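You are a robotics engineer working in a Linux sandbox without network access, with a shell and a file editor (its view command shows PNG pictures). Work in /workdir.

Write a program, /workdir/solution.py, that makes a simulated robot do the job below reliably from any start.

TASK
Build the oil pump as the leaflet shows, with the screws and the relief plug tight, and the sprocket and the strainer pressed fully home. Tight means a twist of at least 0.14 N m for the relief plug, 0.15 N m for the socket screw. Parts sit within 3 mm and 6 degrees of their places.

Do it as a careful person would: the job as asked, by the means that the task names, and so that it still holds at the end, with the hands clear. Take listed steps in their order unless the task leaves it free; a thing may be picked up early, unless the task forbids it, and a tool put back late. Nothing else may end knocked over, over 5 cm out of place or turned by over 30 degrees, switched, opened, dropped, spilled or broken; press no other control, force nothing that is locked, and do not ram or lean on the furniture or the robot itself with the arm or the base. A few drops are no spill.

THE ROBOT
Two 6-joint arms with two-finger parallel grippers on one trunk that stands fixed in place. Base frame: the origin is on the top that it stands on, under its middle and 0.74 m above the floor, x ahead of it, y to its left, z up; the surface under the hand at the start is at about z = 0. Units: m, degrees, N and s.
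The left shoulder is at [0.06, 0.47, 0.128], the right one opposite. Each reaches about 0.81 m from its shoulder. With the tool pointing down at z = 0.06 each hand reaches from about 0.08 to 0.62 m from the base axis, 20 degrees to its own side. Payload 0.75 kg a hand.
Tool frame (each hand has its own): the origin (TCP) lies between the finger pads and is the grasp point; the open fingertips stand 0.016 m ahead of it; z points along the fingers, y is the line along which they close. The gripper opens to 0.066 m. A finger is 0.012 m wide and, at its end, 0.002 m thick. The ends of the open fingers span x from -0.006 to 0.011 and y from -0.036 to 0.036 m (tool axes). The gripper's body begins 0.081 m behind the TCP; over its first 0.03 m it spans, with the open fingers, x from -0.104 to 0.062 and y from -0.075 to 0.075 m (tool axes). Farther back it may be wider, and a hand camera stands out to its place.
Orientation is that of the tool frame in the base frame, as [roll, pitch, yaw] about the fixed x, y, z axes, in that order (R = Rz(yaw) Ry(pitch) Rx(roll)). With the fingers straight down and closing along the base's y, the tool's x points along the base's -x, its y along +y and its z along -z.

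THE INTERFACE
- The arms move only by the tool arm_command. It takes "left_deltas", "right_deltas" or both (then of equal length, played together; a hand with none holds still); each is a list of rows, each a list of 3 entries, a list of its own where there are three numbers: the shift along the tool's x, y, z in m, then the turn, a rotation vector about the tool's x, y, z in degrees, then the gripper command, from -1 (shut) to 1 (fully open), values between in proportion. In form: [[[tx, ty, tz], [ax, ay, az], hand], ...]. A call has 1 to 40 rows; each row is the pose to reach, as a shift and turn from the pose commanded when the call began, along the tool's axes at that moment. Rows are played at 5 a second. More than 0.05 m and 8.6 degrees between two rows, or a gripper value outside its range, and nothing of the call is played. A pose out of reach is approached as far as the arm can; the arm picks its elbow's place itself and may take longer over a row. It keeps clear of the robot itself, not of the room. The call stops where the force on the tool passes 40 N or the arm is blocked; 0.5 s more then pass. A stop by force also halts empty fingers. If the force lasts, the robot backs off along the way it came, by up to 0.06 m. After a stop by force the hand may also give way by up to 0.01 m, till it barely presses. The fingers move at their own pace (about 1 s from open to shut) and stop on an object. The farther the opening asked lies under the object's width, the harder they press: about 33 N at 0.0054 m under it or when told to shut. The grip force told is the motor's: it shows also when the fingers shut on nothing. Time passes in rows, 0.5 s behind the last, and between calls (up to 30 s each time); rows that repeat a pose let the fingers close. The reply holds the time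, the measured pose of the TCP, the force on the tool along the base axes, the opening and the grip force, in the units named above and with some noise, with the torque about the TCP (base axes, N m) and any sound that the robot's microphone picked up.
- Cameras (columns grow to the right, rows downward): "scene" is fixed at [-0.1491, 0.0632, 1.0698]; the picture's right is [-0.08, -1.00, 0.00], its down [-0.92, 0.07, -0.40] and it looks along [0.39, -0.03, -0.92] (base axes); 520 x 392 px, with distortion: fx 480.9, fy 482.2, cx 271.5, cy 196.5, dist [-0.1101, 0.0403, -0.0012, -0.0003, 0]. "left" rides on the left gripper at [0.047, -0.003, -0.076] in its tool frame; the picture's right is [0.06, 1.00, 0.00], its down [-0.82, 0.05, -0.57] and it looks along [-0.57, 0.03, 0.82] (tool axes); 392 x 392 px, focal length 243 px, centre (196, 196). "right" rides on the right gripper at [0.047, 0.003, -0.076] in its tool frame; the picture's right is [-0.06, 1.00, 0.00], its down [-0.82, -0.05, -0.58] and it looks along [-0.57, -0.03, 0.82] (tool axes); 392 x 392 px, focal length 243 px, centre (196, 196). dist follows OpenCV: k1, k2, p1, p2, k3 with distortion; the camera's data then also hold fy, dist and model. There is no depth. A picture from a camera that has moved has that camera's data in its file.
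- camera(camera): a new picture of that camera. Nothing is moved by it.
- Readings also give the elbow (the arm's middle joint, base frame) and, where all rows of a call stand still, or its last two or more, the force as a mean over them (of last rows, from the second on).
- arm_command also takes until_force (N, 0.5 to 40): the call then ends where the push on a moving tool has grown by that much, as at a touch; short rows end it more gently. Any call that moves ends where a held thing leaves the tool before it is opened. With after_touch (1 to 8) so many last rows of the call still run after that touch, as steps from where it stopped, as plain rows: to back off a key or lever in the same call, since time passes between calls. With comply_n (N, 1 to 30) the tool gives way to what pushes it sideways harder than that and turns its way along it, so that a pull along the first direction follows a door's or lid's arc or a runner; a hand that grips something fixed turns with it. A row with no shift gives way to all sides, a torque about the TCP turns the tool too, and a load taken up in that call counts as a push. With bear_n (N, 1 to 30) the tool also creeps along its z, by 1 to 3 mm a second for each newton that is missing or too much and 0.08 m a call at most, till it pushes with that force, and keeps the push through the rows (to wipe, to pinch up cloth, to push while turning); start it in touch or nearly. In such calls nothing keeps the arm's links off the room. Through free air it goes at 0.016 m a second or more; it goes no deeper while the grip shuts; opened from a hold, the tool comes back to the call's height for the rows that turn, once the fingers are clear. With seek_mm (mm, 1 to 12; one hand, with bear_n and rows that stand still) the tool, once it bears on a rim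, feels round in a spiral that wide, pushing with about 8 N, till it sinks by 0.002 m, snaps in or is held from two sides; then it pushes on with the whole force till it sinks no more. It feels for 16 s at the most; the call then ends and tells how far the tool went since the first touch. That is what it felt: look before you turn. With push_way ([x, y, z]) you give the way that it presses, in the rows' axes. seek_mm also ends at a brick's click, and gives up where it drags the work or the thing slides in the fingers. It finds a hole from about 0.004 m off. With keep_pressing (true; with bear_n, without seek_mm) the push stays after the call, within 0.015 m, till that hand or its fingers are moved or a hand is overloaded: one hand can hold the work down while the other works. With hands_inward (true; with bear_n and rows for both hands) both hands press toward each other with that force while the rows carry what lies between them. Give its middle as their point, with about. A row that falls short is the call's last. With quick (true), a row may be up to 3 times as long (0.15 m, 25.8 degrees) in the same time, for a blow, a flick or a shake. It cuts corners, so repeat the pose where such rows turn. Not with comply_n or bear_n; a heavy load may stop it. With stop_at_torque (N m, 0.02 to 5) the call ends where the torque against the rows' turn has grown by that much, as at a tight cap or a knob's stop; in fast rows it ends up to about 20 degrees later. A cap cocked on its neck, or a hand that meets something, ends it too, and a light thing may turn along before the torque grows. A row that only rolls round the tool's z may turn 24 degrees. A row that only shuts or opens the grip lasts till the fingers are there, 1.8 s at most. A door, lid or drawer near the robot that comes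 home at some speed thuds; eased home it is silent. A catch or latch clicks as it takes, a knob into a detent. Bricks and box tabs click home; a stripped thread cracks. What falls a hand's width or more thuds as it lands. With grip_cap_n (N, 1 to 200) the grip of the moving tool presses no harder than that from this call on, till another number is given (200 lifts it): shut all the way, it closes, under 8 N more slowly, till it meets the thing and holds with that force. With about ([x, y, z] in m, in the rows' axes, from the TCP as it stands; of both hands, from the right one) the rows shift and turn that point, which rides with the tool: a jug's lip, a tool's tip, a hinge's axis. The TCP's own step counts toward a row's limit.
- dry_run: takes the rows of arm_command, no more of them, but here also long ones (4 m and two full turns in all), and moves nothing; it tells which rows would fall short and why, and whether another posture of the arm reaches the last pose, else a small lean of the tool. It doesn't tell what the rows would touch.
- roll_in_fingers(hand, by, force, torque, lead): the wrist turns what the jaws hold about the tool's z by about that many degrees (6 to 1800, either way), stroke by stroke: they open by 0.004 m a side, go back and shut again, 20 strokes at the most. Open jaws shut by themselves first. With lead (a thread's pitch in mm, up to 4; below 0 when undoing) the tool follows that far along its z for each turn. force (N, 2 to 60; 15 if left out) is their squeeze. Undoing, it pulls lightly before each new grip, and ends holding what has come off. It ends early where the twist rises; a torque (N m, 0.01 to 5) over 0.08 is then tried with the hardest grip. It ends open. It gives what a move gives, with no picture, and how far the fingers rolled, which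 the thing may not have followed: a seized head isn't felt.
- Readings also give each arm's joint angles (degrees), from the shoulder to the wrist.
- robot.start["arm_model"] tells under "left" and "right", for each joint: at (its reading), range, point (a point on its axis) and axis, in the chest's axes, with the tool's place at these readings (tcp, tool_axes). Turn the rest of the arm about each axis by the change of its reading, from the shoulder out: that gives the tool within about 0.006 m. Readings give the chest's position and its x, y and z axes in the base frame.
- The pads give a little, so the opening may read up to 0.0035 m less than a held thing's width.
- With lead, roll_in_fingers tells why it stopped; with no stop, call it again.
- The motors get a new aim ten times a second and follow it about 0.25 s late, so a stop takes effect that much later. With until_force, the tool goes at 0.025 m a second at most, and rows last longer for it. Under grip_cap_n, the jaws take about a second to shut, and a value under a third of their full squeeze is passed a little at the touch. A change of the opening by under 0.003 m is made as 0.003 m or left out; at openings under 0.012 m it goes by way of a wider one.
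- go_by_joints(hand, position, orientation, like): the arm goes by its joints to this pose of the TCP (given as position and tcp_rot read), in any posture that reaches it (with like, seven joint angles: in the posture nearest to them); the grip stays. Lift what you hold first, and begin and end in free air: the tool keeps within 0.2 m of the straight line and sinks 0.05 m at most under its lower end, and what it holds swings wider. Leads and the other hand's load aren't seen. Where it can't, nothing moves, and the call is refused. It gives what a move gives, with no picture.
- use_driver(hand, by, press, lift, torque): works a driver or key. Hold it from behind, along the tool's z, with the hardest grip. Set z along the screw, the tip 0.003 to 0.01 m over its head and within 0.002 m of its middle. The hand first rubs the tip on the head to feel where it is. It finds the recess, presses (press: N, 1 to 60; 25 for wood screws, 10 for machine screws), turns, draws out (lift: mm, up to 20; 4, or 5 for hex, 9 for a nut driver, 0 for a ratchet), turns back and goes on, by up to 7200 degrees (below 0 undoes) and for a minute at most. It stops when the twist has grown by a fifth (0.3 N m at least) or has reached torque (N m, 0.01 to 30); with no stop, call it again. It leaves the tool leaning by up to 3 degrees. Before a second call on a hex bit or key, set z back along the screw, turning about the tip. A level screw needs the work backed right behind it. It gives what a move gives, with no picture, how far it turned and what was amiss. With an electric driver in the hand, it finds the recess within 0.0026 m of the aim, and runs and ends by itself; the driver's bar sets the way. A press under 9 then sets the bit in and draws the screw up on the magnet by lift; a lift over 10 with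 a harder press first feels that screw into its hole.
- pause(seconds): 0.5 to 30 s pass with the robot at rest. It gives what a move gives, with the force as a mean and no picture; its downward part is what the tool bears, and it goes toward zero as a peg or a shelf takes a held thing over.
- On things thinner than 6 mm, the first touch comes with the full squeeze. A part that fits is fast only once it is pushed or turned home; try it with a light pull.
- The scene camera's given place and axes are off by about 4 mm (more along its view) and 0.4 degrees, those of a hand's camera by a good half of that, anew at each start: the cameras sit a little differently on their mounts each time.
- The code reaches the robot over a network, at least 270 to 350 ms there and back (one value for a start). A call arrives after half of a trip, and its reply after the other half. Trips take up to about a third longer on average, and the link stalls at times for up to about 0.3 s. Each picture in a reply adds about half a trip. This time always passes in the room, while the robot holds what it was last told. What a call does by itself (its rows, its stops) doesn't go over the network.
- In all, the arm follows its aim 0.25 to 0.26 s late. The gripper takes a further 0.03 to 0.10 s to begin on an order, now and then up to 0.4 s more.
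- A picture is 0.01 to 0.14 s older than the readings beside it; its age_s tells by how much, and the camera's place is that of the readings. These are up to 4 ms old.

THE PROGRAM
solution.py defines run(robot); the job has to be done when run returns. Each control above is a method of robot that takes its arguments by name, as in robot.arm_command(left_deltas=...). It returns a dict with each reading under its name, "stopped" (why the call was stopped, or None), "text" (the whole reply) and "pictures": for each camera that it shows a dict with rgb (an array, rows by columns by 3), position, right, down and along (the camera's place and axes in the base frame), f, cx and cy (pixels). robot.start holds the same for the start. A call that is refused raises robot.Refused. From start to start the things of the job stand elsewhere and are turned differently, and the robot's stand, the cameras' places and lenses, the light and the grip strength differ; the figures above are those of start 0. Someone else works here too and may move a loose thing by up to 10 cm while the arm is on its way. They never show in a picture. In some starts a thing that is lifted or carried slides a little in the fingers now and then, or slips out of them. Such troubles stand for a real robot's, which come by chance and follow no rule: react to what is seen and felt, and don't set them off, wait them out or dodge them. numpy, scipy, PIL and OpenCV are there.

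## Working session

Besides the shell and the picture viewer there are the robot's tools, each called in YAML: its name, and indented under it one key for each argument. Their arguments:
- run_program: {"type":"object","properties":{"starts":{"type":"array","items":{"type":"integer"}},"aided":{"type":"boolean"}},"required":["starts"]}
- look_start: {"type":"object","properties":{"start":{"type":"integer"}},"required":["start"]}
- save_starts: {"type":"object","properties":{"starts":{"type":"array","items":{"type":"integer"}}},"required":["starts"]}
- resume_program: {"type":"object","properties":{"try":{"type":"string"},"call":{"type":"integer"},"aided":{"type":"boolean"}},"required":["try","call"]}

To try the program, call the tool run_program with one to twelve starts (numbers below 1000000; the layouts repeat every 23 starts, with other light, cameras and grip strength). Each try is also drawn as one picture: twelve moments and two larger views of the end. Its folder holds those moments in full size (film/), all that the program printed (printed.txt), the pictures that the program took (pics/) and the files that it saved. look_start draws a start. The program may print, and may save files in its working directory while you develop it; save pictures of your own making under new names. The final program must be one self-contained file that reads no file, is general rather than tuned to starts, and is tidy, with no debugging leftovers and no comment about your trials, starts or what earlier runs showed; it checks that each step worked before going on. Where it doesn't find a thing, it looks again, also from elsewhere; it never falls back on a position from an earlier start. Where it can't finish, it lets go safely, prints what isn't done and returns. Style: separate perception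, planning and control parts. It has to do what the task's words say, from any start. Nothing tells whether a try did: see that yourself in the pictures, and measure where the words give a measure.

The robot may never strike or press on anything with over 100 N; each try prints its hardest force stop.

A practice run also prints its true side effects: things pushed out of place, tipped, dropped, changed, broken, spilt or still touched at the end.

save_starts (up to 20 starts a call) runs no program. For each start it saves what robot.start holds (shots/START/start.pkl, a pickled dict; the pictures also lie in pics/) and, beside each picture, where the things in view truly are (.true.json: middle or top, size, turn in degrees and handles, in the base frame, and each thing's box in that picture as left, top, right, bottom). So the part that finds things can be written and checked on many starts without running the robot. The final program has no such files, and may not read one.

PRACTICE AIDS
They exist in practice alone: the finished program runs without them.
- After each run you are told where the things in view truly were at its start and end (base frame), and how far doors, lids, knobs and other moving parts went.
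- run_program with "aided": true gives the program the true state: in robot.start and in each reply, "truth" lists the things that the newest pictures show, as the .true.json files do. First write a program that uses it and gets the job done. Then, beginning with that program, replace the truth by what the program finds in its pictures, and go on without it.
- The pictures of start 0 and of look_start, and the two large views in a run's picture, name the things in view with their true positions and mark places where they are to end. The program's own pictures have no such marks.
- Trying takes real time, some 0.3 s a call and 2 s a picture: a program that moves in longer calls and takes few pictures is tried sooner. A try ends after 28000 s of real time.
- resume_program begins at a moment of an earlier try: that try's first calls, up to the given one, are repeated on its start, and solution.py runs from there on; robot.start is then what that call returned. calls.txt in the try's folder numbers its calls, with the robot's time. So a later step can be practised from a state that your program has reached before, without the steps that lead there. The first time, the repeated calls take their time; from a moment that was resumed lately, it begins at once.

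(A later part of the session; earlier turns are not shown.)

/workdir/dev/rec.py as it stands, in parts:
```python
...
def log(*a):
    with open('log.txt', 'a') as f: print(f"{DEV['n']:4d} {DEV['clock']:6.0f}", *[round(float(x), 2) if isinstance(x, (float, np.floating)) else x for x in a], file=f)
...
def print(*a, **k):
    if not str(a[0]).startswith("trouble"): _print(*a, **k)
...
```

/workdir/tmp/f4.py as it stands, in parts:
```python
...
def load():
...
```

run_program:
  starts: [25,26,27,52,34,59,37,38,40,41,42,23]
  aided: true

```text
start 25: the program ran to its end; ended at 1964 s after 968 calls; force stops 0; side effects: none; picture: runs/051_start25/film.png
truly, at the start (base frame, m): idler pin middle [0.3, 0.295, 0.023], turned -90.0 degrees; drive gear middle [0.3, 0.349, 0.05], turned -90.0 degrees; idler gear middle [0.097, 0.317, 0.012], turned -60.0 degrees; relief piston middle [0.275, -0.104, 0.015], turned -90.0 degrees; relief spring middle [0.275, -0.14, 0.015], turned -90.0 degrees; pump cover middle [0.366, 0.489, 0.014], turned -73.0 degrees; shaft seal middle [0.067, -0.157, 0.005], turned -54.0 degrees; dowel middle [0.247, 0.29, 0.016], turned -90.0 degrees; relief plug middle [0.225, -0.178, 0.019], turned -90.0 degrees; chain sprocket middle [0.252, -0.278, 0.009], turned -72.0 degrees; oil strainer middle [0.21, 0.35, 0.044], turned -90.0 degrees; socket screw middle [0.207, -0.14, 0.018], turned -90.0 degrees; socket screw middle [0.207, -0.104, 0.018], turned -90.0 degrees; socket screw middle [0.241, -0.14, 0.018], turned -90.0 degrees; socket screw middle [0.241, -0.104, 0.018], turned -90.0 degrees; hex key middle [0.307, -0.178, 0.07], turned -90.0 degrees
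truly, at the end (base frame, m): drive gear middle [0.255, 0.11, 0.06], turned -119.0 degrees; pump cover middle [0.255, 0.095, 0.066], turned -90.0 degrees; relief plug middle [0.255, 0.017, 0.068], turned -106.0 degrees; chain sprocket middle [0.255, 0.111, 0.098], turned -170.0 degrees; oil strainer middle [0.255, 0.173, 0.078], turned -105.0 degrees; socket screw middle [0.226, 0.14, 0.056], turned 5.0 degrees; socket screw middle [0.284, 0.14, 0.056], turned 67.0 degrees; socket screw middle [0.284, 0.05, 0.056], turned 117.0 degrees; socket screw middle [0.226, 0.05, 0.056], turned -174.0 degrees; hex key middle [0.307, -0.178, 0.07], turned -90.0 degrees; leaflet middle [0.499, 0.108, 0.133], turned -83.0 degrees
The oil pump is built.

start 26: the program ran to its end; ended at 2104 s after 1032 calls; force stops 0; side effects: none; picture: runs/051_start26/film.png
truly, at the start (base frame, m): idler pin middle [0.25, 0.295, 0.023], turned -90.0 degrees; drive gear middle [0.25, 0.349, 0.05], turned -90.0 degrees; idler gear middle [0.219, 0.475, 0.012], turned -54.0 degrees; relief piston middle [0.225, -0.104, 0.015], turned -90.0 degrees; relief spring middle [0.225, -0.14, 0.015], turned -90.0 degrees; pump cover middle [0.338, 0.475, 0.014], turned -105.0 degrees; shaft seal middle [0.082, -0.259, 0.005], turned -81.0 degrees; relief plug middle [0.175, -0.178, 0.019], turned -90.0 degrees; chain sprocket middle [0.243, -0.317, 0.009], turned -93.0 degrees; oil strainer middle [0.16, 0.35, 0.044], turned -90.0 degrees; socket screw middle [0.157, -0.14, 0.018], turned -90.0 degrees; socket screw middle [0.157, -0.104, 0.018], turned -90.0 degrees; socket screw middle [0.191, -0.14, 0.018], turned -90.0 degrees; socket screw middle [0.191,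 -0.104, 0.018], turned -90.0 degrees; leaflet middle [0.405, 0.022, 0.133], turned -88.0 degrees; hex key middle [0.257, -0.178, 0.07], turned -90.0 degrees
truly, at the end (base frame, m): drive gear middle [0.205, 0.11, 0.06], turned -119.0 degrees; pump cover middle [0.205, 0.095, 0.066], turned -90.0 degrees; dowel middle [0.236, 0.079, 0.053], turned -103.0 degrees; relief plug middle [0.205, 0.017, 0.068], turned 61.0 degrees; chain sprocket middle [0.205, 0.111, 0.098], turned 145.0 degrees; oil strainer middle [0.205, 0.173, 0.078], turned -105.0 degrees; socket screw middle [0.176, 0.14, 0.056], turned 43.0 degrees; socket screw middle [0.234, 0.14, 0.056], turned 73.0 degrees; socket screw middle [0.234, 0.05, 0.056], turned -47.0 degrees; socket screw middle [0.176, 0.05, 0.056], turned -139.0 degrees; hex key middle [0.257, -0.178, 0.07], turned -90.0 degrees; leaflet middle [0.405, 0.022, 0.133], turned -88.0 degrees
The oil pump is built.

start 27: the program ran to its end; ended at 1973 s after 994 calls; force stops 0; side effects: none; picture: runs/051_start27/film.png
truly, at the start (base frame, m): idler pin middle [0.3, 0.295, 0.023], turned -90.0 degrees; drive gear middle [0.3, 0.349, 0.05], turned -90.0 degrees; idler gear middle [0.304, 0.412, 0.012], turned -89.0 degrees; relief piston middle [0.275, -0.104, 0.015], turned -90.0 degrees; relief spring middle [0.275, -0.14, 0.015], turned -90.0 degrees; pump cover middle [0.418, 0.444, 0.014], turned -73.0 degrees; shaft seal middle [0.094, -0.134, 0.005], turned -90.0 degrees; relief plug middle [0.225, -0.178, 0.019], turned -90.0 degrees; chain sprocket middle [0.296, -0.305, 0.009], turned -80.0 degrees; oil strainer middle [0.21, 0.35, 0.044], turned -90.0 degrees; socket screw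 middle [0.207, -0.14, 0.018], turned -90.0 degrees; socket screw middle [0.207, -0.104, 0.018], turned -90.0 degrees; socket screw middle [0.241, -0.14, 0.018], turned -90.0 degrees; socket screw middle [0.241, -0.104, 0.018], turned -90.0 degrees; hex key middle [0.307, -0.178, 0.07], turned -90.0 degrees; leaflet middle [0.472, 0.058, 0.133], turned -80.0 degrees
truly, at the end (base frame, m): drive gear middle [0.255, 0.111, 0.06], turned -118.0 degrees; pump cover middle [0.256, 0.095, 0.066], turned -90.0 degrees; relief plug middle [0.255, 0.017, 0.068], turned 105.0 degrees; chain sprocket middle [0.255, 0.111, 0.098], turned -140.0 degrees; oil strainer middle [0.255, 0.173, 0.078], turned -105.0 degrees; socket screw middle [0.226, 0.14, 0.056], turned -7.0 degrees; socket screw middle [0.284, 0.05, 0.056], turned -106.0 degrees; socket screw middle [0.226, 0.05, 0.056], turned -157.0 degrees; hex key middle [0.307, -0.178, 0.07], turned -90.0 degrees; leaflet middle [0.472, 0.058, 0.133], turned -80.0 degrees
The oil pump is built.

start 52: the program ran to its end; ended at 2015 s after 979 calls; force stops 0; side effects: none; picture: runs/051_start52/film.png
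truly, at the start (base frame, m): idler pin middle [0.3, 0.295, 0.023], turned -90.0 degrees; drive gear middle [0.3, 0.349, 0.05], turned -90.0 degrees; idler gear middle [0.189, 0.471, 0.012], turned -116.0 degrees; relief piston middle [0.275, -0.104, 0.015], turned -90.0 degrees; pump cover middle [0.294, 0.493, 0.014], turned -105.0 degrees; shaft seal middle [0.076, -0.243, 0.005], turned -107.0 degrees; relief plug middle [0.225, -0.178, 0.019], turned -90.0 degrees; chain sprocket middle [0.304, -0.313, 0.009], turned -113.0 degrees; oil strainer middle [0.21, 0.35, 0.044], turned -90.0 degrees; socket screw middle [0.241, -0.104, 0.018], turned -90.0 degrees; hex key middle [0.307, -0.178, 0.07], turned -90.0 degrees; leaflet middle [0.504, 0.2, 0.133], turned -78.0 degrees
truly, at the end (base frame, m): drive gear middle [0.255, 0.11, 0.06], turned -119.0 degrees; pump cover middle [0.255, 0.095, 0.066], turned -90.0 degrees; relief plug middle [0.255, 0.017, 0.068], turned 120.0 degrees; chain sprocket middle [0.255, 0.111, 0.098], turned -180.0 degrees; oil strainer middle [0.255, 0.173, 0.078], turned -105.0 degrees; socket screw middle [0.226, 0.14, 0.056], turned -28.0 degrees; socket screw middle [0.284, 0.05, 0.056], turned 37.0 degrees; socket screw middle [0.226, 0.05, 0.056], turned -136.0 degrees; hex key middle [0.307, -0.178, 0.07], turned -90.0 degrees; leaflet middle [0.504, 0.2, 0.133], turned -78.0 degrees
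The oil pump is built.

start 34: the program ran to its end; ended at 1974 s after 1090 calls; force stops 0; side effects: none; picture: runs/051_start34/film.png
truly, at the start (base frame, m): idler pin middle [0.25, 0.245, 0.023], turned -90.0 degrees; drive gear middle [0.25, 0.299, 0.05], turned -90.0 degrees; idler gear middle [0.081, 0.341, 0.012], turned -53.0 degrees; relief piston middle [0.225, -0.154, 0.015], turned -90.0 degrees; relief spring middle [0.225, -0.19, 0.015], turned -90.0 degrees; pump cover middle [0.367, 0.373, 0.014], turned -126.0 degrees; shaft seal middle [0.103, -0.206, 0.005], turned -120.0 degrees; relief plug middle [0.175, -0.228, 0.019], turned -90.0 degrees; chain sprocket middle [0.245, -0.343, 0.009], turned -104.0 degrees; oil strainer middle [0.16, 0.3, 0.044], turned -90.0 degrees; socket screw middle [0.157, -0.19, 0.018], turned -90.0 degrees; socket screw middle [0.157, -0.154, 0.018], turned -90.0 degrees; socket screw middle [0.191, -0.19, 0.018], turned -90.0 degrees; socket screw middle [0.191, -0.154, 0.018], turned -90.0 degrees; leaflet middle [0.46, 0.018, 0.133], turned -106.0 degrees; hex key middle [0.257, -0.228, 0.07], turned -90.0 degrees
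truly, at the end (base frame, m): pump cover middle [0.205, 0.045, 0.066], turned -90.0 degrees; dowel middle [0.174, 0.061, 0.053], turned -8.0 degrees; relief plug middle [0.205, -0.033, 0.068], turned -179.0 degrees; chain sprocket middle [0.205, 0.061, 0.098], turned -115.0 degrees; oil strainer middle [0.205, 0.123, 0.078], turned -106.0 degrees; socket screw middle [0.176, 0.09, 0.056], turned 109.0 degrees; socket screw middle [0.234, 0.0, 0.056], turned -81.0 degrees; socket screw middle [0.176, 0.0, 0.056], turned -159.0 degrees; hex key middle [0.257, -0.228, 0.07], turned -90.0 degrees; leaflet middle [0.46, 0.018, 0.133], turned -106.0 degrees
The oil pump is built.

start 59: the program ran to its end; ended at 1928 s after 954 calls; force stops 0; side effects: none; picture: runs/051_start59/film.png
truly, at the start (base frame, m): idler pin middle [0.3, 0.295, 0.023], turned -90.0 degrees; drive gear middle [0.3, 0.349, 0.05], turned -90.0 degrees; idler gear middle [0.062, 0.328, 0.012], turned -116.0 degrees; relief piston middle [0.275, -0.104, 0.015], turned -90.0 degrees; relief spring middle [0.275, -0.14, 0.015], turned -90.0 degrees; pump cover middle [0.274, 0.481, 0.014], turned -95.0 degrees; shaft seal middle [0.117, -0.217, 0.005], turned -101.0 degrees; relief plug middle [0.225, -0.178, 0.019], turned -90.0 degrees; chain sprocket middle [0.372, -0.307, 0.009], turned -85.0 degrees; oil strainer middle [0.21, 0.35, 0.044], turned -90.0 degrees; socket screw middle [0.207, -0.14, 0.018], turned -90.0 degrees; socket screw middle [0.207, -0.104, 0.018], turned -90.0 degrees; socket screw middle [0.241, -0.14, 0.018], turned -90.0 degrees; socket screw middle [0.241, -0.104, 0.018], turned -90.0 degrees; hex key middle [0.307, -0.178,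 0.07], turned -90.0 degrees; leaflet middle [0.534, 0.052, 0.133], turned -81.0 degrees
truly, at the end (base frame, m): pump cover middle [0.255, 0.095, 0.066], turned -90.0 degrees; dowel middle [0.224, 0.111, 0.053], turned 3.0 degrees; relief plug middle [0.255, 0.017, 0.068], turned -166.0 degrees; chain sprocket middle [0.255, 0.111, 0.098], turned 175.0 degrees; oil strainer middle [0.255, 0.173, 0.078], turned -105.0 degrees; socket screw middle [0.226, 0.14, 0.056], turned -65.0 degrees; socket screw middle [0.284, 0.05, 0.056], turned -96.0 degrees; socket screw middle [0.226, 0.05, 0.056], turned -157.0 degrees; hex key middle [0.307, -0.178, 0.07], turned -90.0 degrees
The oil pump is built.

start 37: the program ran to its end; ended at 1867 s after 910 calls; force stops 0; side effects: none; picture: runs/051_start37/film.png
truly, at the start (base frame, m): idler pin middle [0.3, 0.295, 0.023], turned -90.0 degrees; drive gear middle [0.3, 0.35, 0.05], turned -90.0 degrees; idler gear middle [0.204, 0.438, 0.012], turned -129.0 degrees; relief piston middle [0.275, -0.104, 0.015], turned -90.0 degrees; pump cover middle [0.335, 0.472, 0.014], turned -87.0 degrees; shaft seal middle [0.224, -0.269, 0.005], turned -125.0 degrees; relief plug middle [0.225, -0.178, 0.019], turned -90.0 degrees; chain sprocket middle [0.32, -0.283, 0.009], turned -73.0 degrees; oil strainer middle [0.21, 0.35, 0.044], turned -90.0 degrees; socket screw middle [0.207, -0.14, 0.018], turned -90.0 degrees; socket screw middle [0.207, -0.104, 0.018], turned -90.0 degrees; socket screw middle [0.241, -0.14, 0.018], turned -90.0 degrees; socket screw middle [0.241, -0.104, 0.018], turned -90.0 degrees; hex key middle [0.307, -0.178, 0.07], turned -90.0 degrees; leaflet middle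 [0.522, 0.027, 0.133], turned -86.0 degrees
truly, at the end (base frame, m): drive gear middle [0.255, 0.111, 0.06], turned -120.0 degrees; pump cover middle [0.255, 0.095, 0.066], turned -90.0 degrees; relief plug middle [0.255, 0.017, 0.068], turned -164.0 degrees; chain sprocket middle [0.255, 0.111, 0.098], turned -150.0 degrees; oil strainer middle [0.255, 0.173, 0.078], turned -112.0 degrees; socket screw middle [0.226, 0.14, 0.056], turned -67.0 degrees; socket screw middle [0.284, 0.05, 0.056], turned -59.0 degrees; socket screw middle [0.226, 0.05, 0.056], turned -170.0 degrees; hex key middle [0.307, -0.178, 0.07], turned -90.0 degrees
The oil pump is built.

start 38: the program ran to its end; ended at 2107 s after 1059 calls; force stops 0; side effects: none; picture: runs/051_start38/film.png
truly, at the start (base frame, m): idler pin middle [0.25, 0.245, 0.023], turned -90.0 degrees; drive gear middle [0.25, 0.3, 0.05], turned -90.0 degrees; idler gear middle [0.051, 0.302, 0.012], turned -69.0 degrees; relief piston middle [0.225, -0.154, 0.015], turned -90.0 degrees; relief spring middle [0.225, -0.19, 0.015], turned -90.0 degrees; pump cover middle [0.283, 0.411, 0.014], turned -88.0 degrees; shaft seal middle [0.106, -0.321, 0.005], turned -76.0 degrees; relief plug middle [0.175, -0.228, 0.019], turned -90.0 degrees; chain sprocket middle [0.21, -0.361, 0.009], turned -95.0 degrees; oil strainer middle [0.16, 0.3, 0.044], turned -90.0 degrees; hex key middle [0.257, -0.228, 0.07], turned -90.0 degrees; leaflet middle [0.405, 0.043, 0.133], turned -92.0 degrees
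truly, at the end (base frame, m): drive gear middle [0.205, 0.061, 0.06], turned -118.0 degrees; pump cover middle [0.205, 0.045, 0.066], turned -90.0 degrees; dowel middle [0.174, 0.061, 0.053], turned -6.0 degrees; relief plug middle [0.205, -0.033, 0.068], turned 137.0 degrees; chain sprocket middle [0.205, 0.061, 0.098], turned -10.0 degrees; oil strainer middle [0.205, 0.123, 0.078], turned -106.0 degrees; socket screw middle [0.176, 0.09, 0.056], turned 107.0 degrees; socket screw middle [0.234, 0.0, 0.056], turned -38.0 degrees; socket screw middle [0.176, 0.0, 0.056], turned -126.0 degrees; hex key middle [0.257, -0.228, 0.07], turned -90.0 degrees; leaflet middle [0.405, 0.043, 0.133], turned -92.0 degrees
The oil pump is built.

start 40: the program ran to its end; ended at 1900 s after 945 calls; force stops 0; side effects: none; picture: runs/051_start40/film.png
truly, at the start (base frame, m): drive gear middle [0.3, 0.349, 0.05], turned -90.0 degrees; idler gear middle [0.067, 0.317, 0.012], turned -70.0 degrees; relief piston middle [0.275, -0.104, 0.015], turned -90.0 degrees; relief spring middle [0.275, -0.14, 0.015], turned -90.0 degrees; pump cover middle [0.283, 0.504, 0.014], turned -89.0 degrees; relief plug middle [0.225, -0.178, 0.019], turned -90.0 degrees; chain sprocket middle [0.377, -0.267, 0.009], turned -97.0 degrees; oil strainer middle [0.21, 0.35, 0.044], turned -90.0 degrees; socket screw middle [0.207, -0.14, 0.018], turned -90.0 degrees; socket screw middle [0.207, -0.104, 0.018], turned -90.0 degrees; socket screw middle [0.241, -0.14, 0.018], turned -90.0 degrees; socket screw middle [0.241, -0.104, 0.018], turned -90.0 degrees; hex key middle [0.307, -0.178, 0.07], turned -90.0 degrees; leaflet middle [0.503, 0.145, 0.133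], turned -73.0 degrees
truly, at the end (base frame, m): drive gear middle [0.255, 0.11, 0.06], turned -118.0 degrees; pump cover middle [0.255, 0.095, 0.066], turned -90.0 degrees; relief plug middle [0.255, 0.017, 0.068], turned 106.0 degrees; chain sprocket middle [0.255, 0.111, 0.098], turned 140.0 degrees; oil strainer middle [0.255, 0.173, 0.078], turned -150.0 degrees; socket screw middle [0.226, 0.14, 0.056], turned 67.0 degrees; socket screw middle [0.284, 0.05, 0.056], turned 70.0 degrees; hex key middle [0.307, -0.178, 0.07], turned -90.0 degrees; leaflet middle [0.503, 0.145, 0.133], turned -73.0 degrees
The oil pump is built.

start 41: the program ran to its end; ended at 2376 s after 1144 calls; force stops 0; side effects: none; picture: runs/051_start41/film.png
truly, at the start (base frame, m): idler pin middle [0.3, 0.295, 0.023], turned -90.0 degrees; drive gear middle [0.3, 0.349, 0.05], turned -90.0 degrees; idler gear middle [0.225, 0.431, 0.012], turned -119.0 degrees; relief piston middle [0.275, -0.105, 0.015], turned -100.0 degrees; relief spring middle [0.275, -0.14, 0.015], turned -90.0 degrees; pump cover middle [0.391, 0.478, 0.014], turned -121.0 degrees; shaft seal middle [0.083, -0.229, 0.005], turned -69.0 degrees; relief plug middle [0.225, -0.178, 0.019], turned -90.0 degrees; chain sprocket middle [0.363, -0.302, 0.009], turned -70.0 degrees; oil strainer middle [0.21, 0.35, 0.044], turned -90.0 degrees; socket screw middle [0.207, -0.14, 0.018], turned -90.0 degrees; socket screw middle [0.207, -0.104, 0.018], turned -90.0 degrees; socket screw middle [0.241, -0.14, 0.018], turned -90.0 degrees; socket screw middle [0.241, -0.104, 0.018], turned -90.0 degrees; hex key middle [0.307, -0.178, 0.07], turned -90.0 degrees; leaflet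 middle [0.492, 0.127, 0.133], turned -104.0 degrees
truly, at the end (base frame, m): drive gear middle [0.255, 0.11, 0.06], turned -116.0 degrees; pump cover middle [0.255, 0.095, 0.066], turned -90.0 degrees; relief plug middle [0.255, 0.017, 0.068], turned -172.0 degrees; chain sprocket middle [0.255, 0.111, 0.098], turned -157.0 degrees; oil strainer middle [0.255, 0.173, 0.078], turned -105.0 degrees; socket screw middle [0.226, 0.14, 0.056], turned -31.0 degrees; socket screw middle [0.284, 0.05, 0.056], turned -51.0 degrees; socket screw middle [0.226, 0.05, 0.056], turned -126.0 degrees; hex key middle [0.307, -0.178, 0.07], turned -90.0 degrees; leaflet middle [0.492, 0.127, 0.133], turned -104.0 degrees
The oil pump is built.

start 42: the program ran to its end; ended at 2026 s after 1020 calls; force stops 0; side effects: none; picture: runs/051_start42/film.png
truly, at the start (base frame, m): idler pin middle [0.3, 0.295, 0.023], turned -90.0 degrees; drive gear middle [0.3, 0.35, 0.05], turned -90.0 degrees; idler gear middle [0.212, 0.431, 0.012], turned -76.0 degrees; relief piston middle [0.275, -0.104, 0.015], turned -90.0 degrees; relief spring middle [0.275, -0.14, 0.015], turned -90.0 degrees; pump cover middle [0.318, 0.508, 0.014], turned -69.0 degrees; shaft seal middle [0.112, -0.218, 0.005], turned -99.0 degrees; dowel middle [0.247, 0.29, 0.016], turned -90.0 degrees; dowel middle [0.207, 0.29, 0.016], turned -90.0 degrees; relief plug middle [0.225, -0.178, 0.019], turned -90.0 degrees; chain sprocket middle [0.303, -0.288, 0.009], turned -94.0 degrees; oil strainer middle [0.21, 0.35, 0.044], turned -90.0 degrees; socket screw middle [0.207, -0.14, 0.018], turned -90.0 degrees; socket screw middle [0.207, -0.104, 0.018], turned -90.0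 degrees; socket screw middle [0.241, -0.14, 0.018], turned -90.0 degrees; socket screw middle [0.241, -0.104, 0.018], turned -90.0 degrees
truly, at the end (base frame, m): drive gear middle [0.255, 0.111, 0.06], turned -118.0 degrees; pump cover middle [0.255, 0.095, 0.066], turned -89.0 degrees; relief plug middle [0.255, 0.017, 0.068], turned -145.0 degrees; chain sprocket middle [0.255, 0.111, 0.098], turned -145.0 degrees; oil strainer middle [0.255, 0.173, 0.078], turned -117.0 degrees; socket screw middle [0.226, 0.14, 0.056], turned -44.0 degrees; socket screw middle [0.284, 0.05, 0.056], turned 97.0 degrees; socket screw middle [0.226, 0.05, 0.056], turned -157.0 degrees; hex key middle [0.307, -0.178, 0.07], turned -90.0 degrees; leaflet middle [0.512, 0.116, 0.133], turned -97.0 degrees
The oil pump is built.

start 23: the program ran to its end; ended at 1732 s after 826 calls; force stops 0; side effects: none; picture: runs/051_start23/film.png
truly, at the start (base frame, m): idler pin middle [0.3, 0.295, 0.023], turned -90.0 degrees; idler gear middle [0.292, 0.488, 0.012], turned -108.0 degrees; relief piston middle [0.275, -0.104, 0.015], turned -90.0 degrees; relief spring middle [0.275, -0.14, 0.015], turned -90.0 degrees; pump cover middle [0.413, 0.411, 0.014], turned -54.0 degrees; shaft seal middle [0.222, -0.25, 0.005], turned -102.0 degrees; dowel middle [0.247, 0.29, 0.016], turned -90.0 degrees; relief plug middle [0.225, -0.178, 0.019], turned -90.0 degrees; chain sprocket middle [0.246, -0.318, 0.009], turned -109.0 degrees; oil strainer middle [0.21, 0.35, 0.044], turned -90.0 degrees; socket screw middle [0.207, -0.14, 0.018], turned -90.0 degrees; socket screw middle [0.207, -0.104, 0.018], turned -90.0 degrees; socket screw middle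 [0.241, -0.14, 0.018], turned -90.0 degrees; socket screw middle [0.241, -0.104, 0.018], turned -90.0 degrees; hex key middle [0.307, -0.178, 0.07], turned -90.0 degrees; leaflet middle [0.507, -0.025, 0.133], turned -71.0 degrees
truly, at the end (base frame, m): drive gear middle [0.255, 0.111, 0.06], turned -119.0 degrees; pump cover middle [0.255, 0.095, 0.066], turned -90.0 degrees; relief plug middle [0.255, 0.017, 0.068], turned -109.0 degrees; chain sprocket middle [0.255, 0.111, 0.098], turned 180.0 degrees; oil strainer middle [0.255, 0.173, 0.078], turned -105.0 degrees; socket screw middle [0.226, 0.14, 0.056], turned -49.0 degrees; socket screw middle [0.284, 0.05, 0.056], turned -35.0 degrees; socket screw middle [0.226, 0.05, 0.056], turned -171.0 degrees; hex key middle [0.307, -0.178, 0.07], turned -90.0 degrees
The oil pump is built.
```

```bash
cd /workdir; python dev/ok.py 051; for d in runs/051_*; do echo "$(basename $d) twists: $(grep TWIST $d/log.txt | awk '{printf "%s ", $NF}')"; grep -h TROUBLE $d/log.txt | cut -c1-150; done
```

```text
051_start23  | heard ['snap', 'snap']
051_start25  | heard ['snap', 'snap']
051_start26  | heard ['snap', 'snap']
051_start27  | heard ['snap', 'snap']
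051_start34 dowel:[ 0. -1.  2.] t3 | heard ['snap', 'snap']
051_start37  | heard ['snap', 'snap']
051_start38  | heard ['snap', 'snap']
051_start40  | heard ['snap', 'snap']
051_start41  | heard ['snap', 'snap']
051_start42  | heard ['snap', 'snap']
051_start52  | heard ['snap', 'snap']
051_start59  | heard ['snap', 'snap']
051_start23 twists: 0.24 0.28 0.32 0.26 0.28 
051_start25 twists: 0.38 0.26 0.25 0.29 0.26 
051_start26 twists: 0.41 0.23 0.24 0.25 0.31 
051_start27 twists: 0.31 0.29 0.28 0.29 0.31 
051_start34 twists: 0.32 0.24 0.3 0.29 0.27 
 154    204 TROUBLE the left arm was stopped: a pose is out of its reach ['fit', 'fetch', 'pick', 'travel', 'follow', 'play']
051_start37 twists: 0.31 0.29 0.26 0.23 0.27 
 359    699 TROUBLE the left arm was stopped: stopped in row 5 (left hand): the held thing left the tool; the commanded pose is now the measured one [
051_start38 twists: 0.31 0.25 0.26 0.26 0.3 
 882   1739 TROUBLE the right arm finds no free way ['fit', 'insert', 'travel', 'route']
 884   1745 TROUBLE the right arm finds no free way ['fit', 'insert', 'travel', 'route']
051_start40 twists: 0.3 0.28 0.31 0.28 0.29 
051_start41 twists: 0.24 0.25 0.27 0.28 0.28 
 979   2028 TROUBLE the shaft seal doesn't go in ['fit', 'insert', 'enter']
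051_start42 twists: 0.25 0.26 0.26 0.25 0.31 
051_start52 twists: 0.32 0.31 0.25 0.26 0.28 
051_start59 twists: 0.4 0.25 0.29 0.27 0.29 
 260    483 TROUBLE the right arm was stopped: stopped in row 7 (right hand): the held thing left the tool; the commanded pose is now the measured one
```

```bash
cd /workdir && grep "OVER\|measured dowel" runs/051_start34/log.txt | cut -c1-170; echo; awk '$1>=866 && $1<=960' runs/051_start38/log.txt | grep -v "grasp#\|line_up\|look#" | cut -c1-150 | head -36; echo; awk '$1>=925 && $1<=1030' runs/051_start41/log.txt | grep -v "grasp#\|route" | cut -c1-165 | head -50
```

```text
 327    424   measured dowel 1 [(0.74, 1.2), (0.73, 1.9), (0.62, 6.5), (0.53, 13.2)] true-believed [-0.08  0.44 -1.47] yaw -8.0 (89.8) tilt 1 z [0.041, 0.065]
 339    446 OVER dowel 1 -0.41
 372    520   measured dowel 2 [(0.63, 3.5), (0.62, 4.3), (0.62, 5.2), (0.55, 8.9)] true-believed [ 0.1   0.25 -0.82] yaw -108.0 (-15.0) tilt 1 z [0.044, 0.068]
 389    550 OVER dowel 2 1.71
1006   1816 OVER shaft seal -0.38
1044   1892 OVER sprocket -0.44
1087   1968 OVER strainer -0.17

 866   1707   stroke 52.06 open 11.0 twist 0.06 z 42
 868   1711 TWIST screw 4 0.3
 868   1711 CHECKPOINT 21 tighten the screw 4 call 868
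 870   1713     dry [-180.    -14.    -75.05] every row is in reach
 871   1713 shaft seal right cost 5.06 tool [-180.    -14.    -75.05] turn 75.0 tilt 0.0
 871   1713     route 1 1.57
 872   1718     route 7 1.63
 874   1724   scan shaft seal [1.0, 0.97, 0.93] [ 101.13 -324.56] true-believed [-0.06  1.39  0.47] yaw -76.0 (-0.1) tilt 0 z [0.0, 0.009]
 876   1727       shaft seal 1.0 30 [-0.06  0.3  -0.04  0.   -0.   -0.  ] z -0.08 true-believed [-0.    1.09  0.51] yaw -76.0 (-0.1) tilt 0 z [0.0, 0.
 879   1733   gripped shaft seal 22.7 moved [ 0.02 -0.1   0.01  0.01  0.    0.  ]
 882   1739     route 18 -0.45
 882   1739 TROUBLE the right arm finds no free way ['fit', 'insert', 'travel', 'route']
 884   1745     route 18 -0.48
 884   1745 TROUBLE the right arm finds no free way ['fit', 'insert', 'travel', 'route']
 886   1750     route 4 2.02
 893   1766   DOWN [ 1.48  1.08 -0.43  0.31 -0.15 -0.26] F [ 0.5 -2.3  2.6] open 22.7
 896   1771 shaft seal right cost 5.06 tool [180.   -14.   179.73] turn 75.0 tilt 0.0
 896   1771     route 1 1.07
 898   1774   scan shaft seal [1.0, 0.57, 0.07] [  61.65 -118.32] true-believed [0.06 1.08 0.37] yaw 179.0 (-0.1) tilt 0 z [0.0, 0.009]
 900   1777       shaft seal 0.63 19 [-0.19 -0.2  -0.12  0.    0.01  0.  ] z -0.19 true-believed [0.25 1.27 0.49] yaw 179.0 (-105.4) tilt 0 z [0.0, 0.
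 904   1785   gripped shaft seal 22.7 moved [ 0.33 -0.56  0.08  0.18  0.04 -0.01]
 907   1791     route 18 0.75
 920   1821   dipped 106.0 [ 1.07  0.02  0.48 -0.36  0.8  -1.7 ] F [ -1.3 -12.5  -0.4] open 22.7
 921   1836     ! right {'bear_n': 6, 'seek_mm': 3, 'push_way': [-0.22179474239507618, -0.006656084354226161, 0.9750706583560854]} stopped in row 2 (r
 922   1837   sought 106.0 [ 1.07 -0.28 -2.97  1.32  1.18 -1.67] F [ 0.2  5.  -0.1] open 22.5
 946   1878   dipped 106.0 [ 1.39 -0.01 -1.61 -0.41  0.54 -0.11] F [-0.4  1.9  3.5] open 22.7
 947   1880   dipped again 106.0 [ 1.59 -0.72 -1.42 -0.44  0.5  -0.16] F [-1.3 -9.1 -2. ] open 22.7
 948   1898     ! right {'bear_n': 6, 'seek_mm': 3, 'push_way': [-0.22587484556243986, -0.007194898204113991, 0.974129759109112]} None the right tool 
 949   1899   sought 106.0 [ 0.46 -0.44 -5.02  0.74  0.12 -2.28] F [-0.9 -3.4 -3.8] open 22.7
 950   1901   lowered 79.4 [ 1.1   1.21 21.02  1.27 -0.69 -0.25] F [-0.8  5.5 12. ] open 22.7
 951   1903   pressed 4 79.4 [ 0.85  0.04 20.55  0.49 -0.18 -0.12] F [ -2.2 -10.7   3.9] open 22.7
 952   1905   pressed 8 79.4 [ 0.98  0.22 20.47  0.4  -0.02 -0.13] F [-1.9 -9.8 10.8] open 22.7
 953   1907   pressed 13 79.4 [ 0.97 -0.04 20.08  0.48  0.02 -0.11] F [-0.5 -3.  17. ] open 22.7
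 956   1912   pressed 18 79.4 [ 0.2  -0.05  1.17  0.26  0.39 -0.09] F [ 1.3  7.1 19.6] open 22.7
 957   1914   pressed 22 79.4 [ 0.29 -0.09  1.17  0.11  0.4  -0.13] F [-0.2 -5.7 22.4] open 22.7

 929   1904     line_up 8 [ 2.88 -0.81 -1.49  0.37  0.62  3.65]
 937   1919     line_up 8 [ 2.23 -1.16 -2.92 -0.11 -0.09 -0.12]
 945   1934     line_up 8 [ 3.07  0.42 -3.06  0.14  0.43  1.89]
 946   1936   dipped 106.0 [-5.83  0.72  1.22 -0.57 -0.23 -1.69] F [-3.1 -7.3 -1.6] open 22.6
 947   1939   dipped again 106.0 [-6.25  1.42  1.48 -0.67 -0.19 -1.7 ] F [ 0.4 -2.7  2.3] open 22.6
 948   1956     ! right {'bear_n': 6, 'seek_mm': 3, 'push_way': [0.2310815683395917, 0.0029393267208680197, 0.9729299405055547]} None the right tool went since the f
 949   1957   sought 106.0 [-9.36  3.98  0.84  0.41 -0.65 -2.79] F [-1.8 -7.4 -3.6] open 22.6
 951   1959   look#135 (0.62, 268) [-0.06 -0.18 -0.17 -0.02  0.    0.01] true-believed [-0.58 -0.49 -1.24] yaw -8.0 (60.2) tilt 2 z [0.105, 0.116]
 959   1975     line_up 8 [1.67 0.15 1.55 0.2  0.18 1.42]
 967   1990     line_up 8 [ 4.23 -2.23  0.   -0.04 -0.11 -0.05]
 975   2006     line_up 8 [ 2.63 -1.19  1.52 -0.16  1.03  4.26]
 976   2008   dipped 106.0 [-3.74  1.8   0.96  0.12 -0.93 -4.16] F [ -5.4 -15.6  -4. ] open 22.6
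 977   2010   dipped again 106.0 [-4.02  2.1   0.16  0.11 -1.02 -4.15] F [4.  7.7 6.9] open 22.6
 978   2027     ! right {'bear_n': 6, 'seek_mm': 3, 'push_way': [0.24782953181793924, 0.013029412035252808, 0.9687160355753982]} None the right tool went since the f
 979   2028   sought 106.0 [-5.23  3.53  0.5   1.94 -1.36 -5.13] F [-0.1  0.9 -1.5] open 22.6
 979   2028 TROUBLE the shaft seal doesn't go in ['fit', 'insert', 'enter']
 983   2034   look#137 (0.73, 358) [ 0.02 -0.41 -0.27 -0.07 -0.    0.01] true-believed [-0.14 -0.34 -0.95] yaw -7.0 (60.4) tilt 4 z [0.125, 0.137]
 985   2037   look#139 (0.66, 286) [-0.03 -0.1  -0.01  0.01  0.03 -0.01] true-believed [-0.56 -0.44 -0.31] yaw -7.0 (60.3) tilt 4 z [0.106, 0.118]
 993   2052     line_up 8 [ 2.2  -1.16 -5.51 -0.44  0.14  0.97]
1001   2067     line_up 8 [0.92 0.42 0.   0.26 0.57 3.69]
1002   2070   dipped 106.0 [-3.16 -0.44  1.2  -0.73 -0.35 -3.78] F [ -4.  -14.1  -4.6] open 22.6
1003   2072   dipped again 106.0 [-3.55  0.58  0.12 -0.59 -0.42 -3.76] F [ 4.3 13.1  9.8] open 22.6
1004   2089     ! right {'bear_n': 6, 'seek_mm': 3, 'push_way': [0.23357347346066185, 0.006502922992503083, 0.9723174093309626]} None the right tool went since the f
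1005   2090   sought 106.0 [-1.5  -0.22 -1.39  0.21 -0.92 -3.23] F [-1.5 -5.5 -4. ] open 23.0
1007   2092   look#141 (0.72, 338) [ 0.09  0.12  0.58  0.05 -0.04 -0.  ] true-believed [-0.02 -0.36  0.65] yaw -8.0 (60.0) tilt 3 z [0.118, 0.128]
1015   2108     line_up 8 [1.09 0.02 0.   0.04 0.14 1.31]
1016   2110   dipped 106.0 [-1.26  0.08 -0.96 -0.36 -0.06 -1.41] F [2.8 8.2 3.4] open 22.6
1017   2127     ! right {'bear_n': 6, 'seek_mm': 3, 'push_way': [0.23548874913506584, -0.0008502245162409322, 0.9718767031620182]} None the right tool went since the
1018   2128   sought 106.0 [-0.06 -0.16 -6.42  2.32 -1.16 -3.55] F [-2.6 -6.6 -4. ] open 22.6
1019   2131   lowered 79.4 [ 0.45  1.11 19.93  1.03 -0.18 -0.24] F [ 3.3  7.8 11.1] open 22.6
1020   2133   pressed 4 79.4 [ 0.33  0.53 19.85  0.73 -0.1  -0.14] F [ -4.  -10.3   0.1] open 22.6
1021   2135   pressed 8 79.4 [ 0.41  0.57 19.8   0.55 -0.09 -0.05] F [ 2.3  4.1 12.5] open 22.6
1027   2145   pressed 13 79.4 [ 0.29 -0.01  0.85  0.17 -0.06 -0.17] F [-0.8 -6.4 10. ] open 22.6
1028   2147   pressed 18 79.4 [ 0.27 -0.11  0.76  0.22  0.01 -0.17] F [ 0.2 -0.4 16.5] open 22.6
1029   2149   pressed 22 79.4 [ 0.43 -0.02  0.15 -0.13  0.12 -0.17] F [ 2.1  6.3 26.7] open 22.6
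```

```bash
cd /workdir && cat > tmp/s1.py <<'E'
import glob,re,pickle,numpy as np,sys
for name in ('shaft seal','sprocket'):
  print(name)
  for d in sorted(glob.glob('/workdir/runs/047_*')+glob.glob('/workdir/runs/051_*')):
    L=open(d+'/log.txt').read().split('\n')
    a=[i for i,l in enumerate(L) if re.search(name+r' (left|right) cost',l)]
    if not a: continue
    b=[i for i,l in enumerate(L) if 'CHECKPOINT' in l and name in l]; S=L[a[-1]:b[0]]
    rec=pickle.load(open(d+'/rec.pkl','rb'))[1]
    dips=[l for l in S if 'dipped 106' in l]; side=re.search(r'(left|right) cost ([\d.]+)',S[0])
    q=rec[int(dips[0].split()[0])-1][2][side[1]+'_joint angles']
    print(' ',d[-11:].replace('start',''),side[1][0],side[2],'q',np.round([q[k] for k in (1,3,4,5)]).astype(int),'calls',int(S[-1].split()[0])-int(S[0].split()[0]),'lu8',sum('line_up 8' in l for l in S),'dips',len(dips),'seek',sum('sought' in l for l in S))
E
python tmp/s1.py
```

```text
shaft seal
  /047_0 r 15.34 q [48 39 17 79] calls 61 lu8 0 dips 1 seek 1
  /047_1 l 5.12 q [22 81  1 90] calls 52 lu8 1 dips 1 seek 1
  047_10 r 15.42 q [41 52 19 69] calls 48 lu8 0 dips 1 seek 1
  047_12 r 15.38 q [40 53 12 67] calls 64 lu8 2 dips 1 seek 1
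  047_16 r 15.36 q [ 44  46 -18  76] calls 49 lu8 0 dips 1 seek 1
  047_29 r 15.35 q [ 44  46 -19  74] calls 53 lu8 1 dips 1 seek 1
  /047_5 r 5.04 q [41 48  9 87] calls 54 lu8 0 dips 1 seek 1
  /047_7 r 15.41 q [42 49 11 69] calls 61 lu8 1 dips 1 seek 1
  /047_8 r 5.1 q [37 57 15 82] calls 52 lu8 1 dips 1 seek 1
  /047_9 r 15.45 q [ 39  54 -15  64] calls 55 lu8 1 dips 1 seek 1
  051_23 r 15.41 q [ 45  45 -21  74] calls 44 lu8 0 dips 1 seek 1
  051_25 r 15.34 q [ 42  49 -14  72] calls 53 lu8 0 dips 1 seek 1
  051_26 r 15.4 q [ 36  60 -15  63] calls 49 lu8 0 dips 1 seek 1
  051_27 l 5.25 q [23 80  1 91] calls 51 lu8 0 dips 1 seek 1
  051_34 r 5.1 q [38 55  9 82] calls 50 lu8 0 dips 1 seek 1
  051_37 r 15.39 q [ 44  46 -17  75] calls 51 lu8 0 dips 1 seek 1
  051_38 r 5.06 q [ 42  47 -17  89] calls 78 lu8 2 dips 2 seek 2
  051_40 r 15.73 q [38 58  8 62] calls 52 lu8 0 dips 1 seek 1
  051_41 r 6.08 q [50 31  0 87] calls 202 lu8 15 dips 6 seek 6
  051_42 r 15.45 q [40 52 18 69] calls 53 lu8 0 dips 1 seek 1
  051_52 r 15.35 q [ 44  46 -19  74] calls 46 lu8 0 dips 1 seek 1
  051_59 r 15.4 q [42 50 15 71] calls 44 lu8 0 dips 1 seek 1
sprocket
  /047_0 r 11.92 q [ 45  44 -21  76] calls 32 lu8 0 dips 1 seek 1
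  /047_1 r 12.29 q [39 55 20 66] calls 49 lu8 1 dips 1 seek 0
  047_10 r 12.05 q [38 56 -9 65] calls 33 lu8 0 dips 1 seek 0
  047_12 r 12.0 q [42 49 16 72] calls 43 lu8 0 dips 1 seek 0
  047_16 r 11.97 q [ 43  46 -17  76] calls 40 lu8 1 dips 1 seek 0
  047_29 r 11.94 q [ 45  44 -19  75] calls 31 lu8 0 dips 1 seek 0
  /047_5 r 4.07 q [ 42  46 -19  89] calls 40 lu8 0 dips 1 seek 0
  /047_7 r 11.99 q [43 48 11 71] calls 38 lu8 0 dips 1 seek 0
  /047_8 r 4.83 q [37 56 16 83] calls 41 lu8 0 dips 1 seek 0
  /047_9 r 12.06 q [ 40  53 -14  65] calls 40 lu8 0 dips 1 seek 0
  051_23 r 11.98 q [43 49 13 71] calls 30 lu8 0 dips 1 seek 0
  051_25 r 11.94 q [ 41  49 -13  72] calls 47 lu8 1 dips 1 seek 0
  051_26 r 12.0 q [ 35  61 -16  62] calls 36 lu8 0 dips 1 seek 0
  051_27 r 11.99 q [44 48 14 71] calls 63 lu8 3 dips 1 seek 0
  051_34 r 4.1 q [39 53  9 84] calls 38 lu8 0 dips 1 seek 0
  051_37 r 11.98 q [41 51 18 71] calls 43 lu8 0 dips 1 seek 0
  051_38 r 4.06 q [ 43  47 -18  89] calls 48 lu8 1 dips 1 seek 0
  051_40 r 12.17 q [38 57  9 63] calls 32 lu8 1 dips 1 seek 0
  051_41 r 11.9 q [47 39 19 82] calls 66 lu8 3 dips 1 seek 0
  051_42 r 12.02 q [43 46 20 75] calls 60 lu8 3 dips 1 seek 0
  051_52 r 11.98 q [42 50 15 70] calls 47 lu8 1 dips 1 seek 0
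  051_59 r 12.0 q [42 50 15 71] calls 43 lu8 1 dips 1 seek 0
```

```bash
cd /workdir && cat > tmp/s2.py <<'E'
import glob,re,pickle,numpy as np,collections
R=collections.defaultdict(list)
for d in sorted(glob.glob('/workdir/runs/047_*')+glob.glob('/workdir/runs/051_*')):
    L=open(d+'/log.txt').read().split('\n'); rec=pickle.load(open(d+'/rec.pkl','rb'))[1]
    for name in ('relief piston','relief spring','relief plug','screw 1','screw 2','screw 3','screw 4'):
        a=[i for i,l in enumerate(L) if re.search(name+r' (left|right) cost',l)]
        b=[i for i,l in enumerate(L) if 'CHECKPOINT' in l and 'fit the '+name in l]
        if not a or not b: continue
        S=L[a[-1]:b[0]]; dips=[l for l in S if 'dipped' in l]; side=re.search(r'(left|right) cost ([\d.]+)',S[0])
        if not dips: continue
        q=rec[int(dips[0].split()[0])-1][2][side[1]+'_joint angles']
        R[name].append((q[3],float(side[2]),sum('line_up 8' in l for l in S),sum('sought' in l for l in S),sum('rocked 15' in l for l in S)))
for n,r in R.items():
    r=np.array(r); print(n,len(r),'elbow',np.percentile(r[:,0],(0,50,100)).round(),'cost',np.percentile(r[:,1],(0,50,100)).round(1),'lu8 %.2f seek %.2f rocked %.2f'%tuple(r[:,2:].mean(0)))
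E
python tmp/s2.py; grep -c . runs/051_start37/log.txt; awk '$1>=352 && $1<=440' runs/051_start37/log.txt | grep "HUNT\|cost\|TROUBLE\|CHECK\|TWIST\|measured" | cut -c1-160;  awk '$1>=250 && $1<=360' runs/051_start59/log.txt | grep "HUNT\|cost\|TROUBLE\|CHECK\|TWIST\|measured" | cut -c1-160
```

```text
relief piston 23 elbow [58. 60. 82.] cost [1.7 1.7 1.7] lu8 0.09 seek 0.00 rocked 0.00
relief spring 23 elbow [78. 80. 98.] cost [3.  3.  3.1] lu8 0.22 seek 0.00 rocked 0.00
relief plug 23 elbow [42. 58. 67.] cost [1.  1.  1.4] lu8 0.17 seek 0.00 rocked 0.00
screw 1 23 elbow [ 50.  86. 112.] cost [1.1 1.2 2. ] lu8 0.52 seek 0.00 rocked 0.00
screw 2 22 elbow [45. 49. 75.] cost [0.  0.  1.1] lu8 0.41 seek 0.00 rocked 0.00
screw 3 22 elbow [ 43.  72. 101.] cost [1.1 3.2 3.3] lu8 0.55 seek 0.05 rocked 0.00
screw 4 22 elbow [29. 51. 69.] cost [0.3 1.1 1.2] lu8 0.73 seek 0.00 rocked 0.00
596
 358    698     ! left {} stopped in row 5 (left hand): the held thing left the tool; the commanded pose is now the measured one stopped in row 5 (left hand): t
 359    699 TROUBLE the left arm was stopped: stopped in row 5 (left hand): the held thing left the tool; the commanded pose is now the measured one ['fit', 'in
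 370    741   HUNT cover rough 1.58 score 1.28 filled 0.23 at [342.58 477.74  13.05] tilt 0.06 true-believed [-0.05 -2.86  0.63] yaw -86.0 (4.2) tilt 0 z [0.0, 
 370    741 cover left cost 0.04 tool [-179.97    0.06   93.99] turn 0.0 tilt 0.0
 399    809   measured cover [(0.72, 0.9), (0.71, 0.9), (0.71, 1.0), (0.25, 7.4), (0.18, 19.5), (0.23, 20.7), (0.2, 24.0), (0.2, 27.5)] true-believed [-0.08 -0.
 399    809 CHECKPOINT 13 fit the cover call 399
 399    809 screw 1 left cost 1.28 tool [-179.98  -13.92 -105.18] turn 240.0 tilt 0.0
 430    872   measured screw 1 [(0.86, -0.6), (0.86, 1.2), (0.81, 3.0), (0.64, 5.1)] true-believed [-0.04  0.21  1.06] yaw 152.0 (-120.2) tilt 0 z [0.05, 0.078]
 430    872 CHECKPOINT 14 fit the screw 1 call 430
 430    872 screw 2 right cost 0.01 tool [-179.94    0.06  -75.17] turn 330.0 tilt 0.0
 251    466   measured relief spring [(0.0, 0.0), (0.0, 4.0), (0.24, 8.2), (0.28, 9.0), (0.16, 16.0), (0.16, 20.0), (0.0, 24.0), (0.0, 28.0)] true-believed [ 0.
 251    466 CHECKPOINT 10 fit the relief spring call 251
 251    466 relief plug right cost 1.04 tool [179.98 -14.01 -30.19] turn 300.0 tilt 0.0
 259    482     ! right {} stopped in row 7 (right hand): the held thing left the tool; the commanded pose is now the measured one stopped in row 7 (right hand)
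 260    483 TROUBLE the right arm was stopped: stopped in row 7 (right hand): the held thing left the tool; the commanded pose is now the measured one ['fit', '
 272    517   HUNT relief plug rough 1.16 score 1.07 filled 0.86 at [ 226.56 -177.26   18.48] tilt 0.02 true-believed [-0.15  0.81  0.64] yaw -88.0 (-60.1) tilt
 272    517 relief plug right cost 1.43 tool [179.98 -13.99  29.81] turn 240.0 tilt 0.0
 298    571   measured relief plug [(0.69, -0.4), (0.67, 0.7)] true-believed [ 0.08 -0.08  0.88] yaw -150.0 (-121.1) tilt 0 z [0.062, 0.082]
 298    571 CHECKPOINT 11 fit the relief plug call 298
 343    668     ! left {'stop_at_torque': 0.1} stopped in row 11 (left hand): the torque grew by the amount asked; the commanded pose is now the measured one st
```

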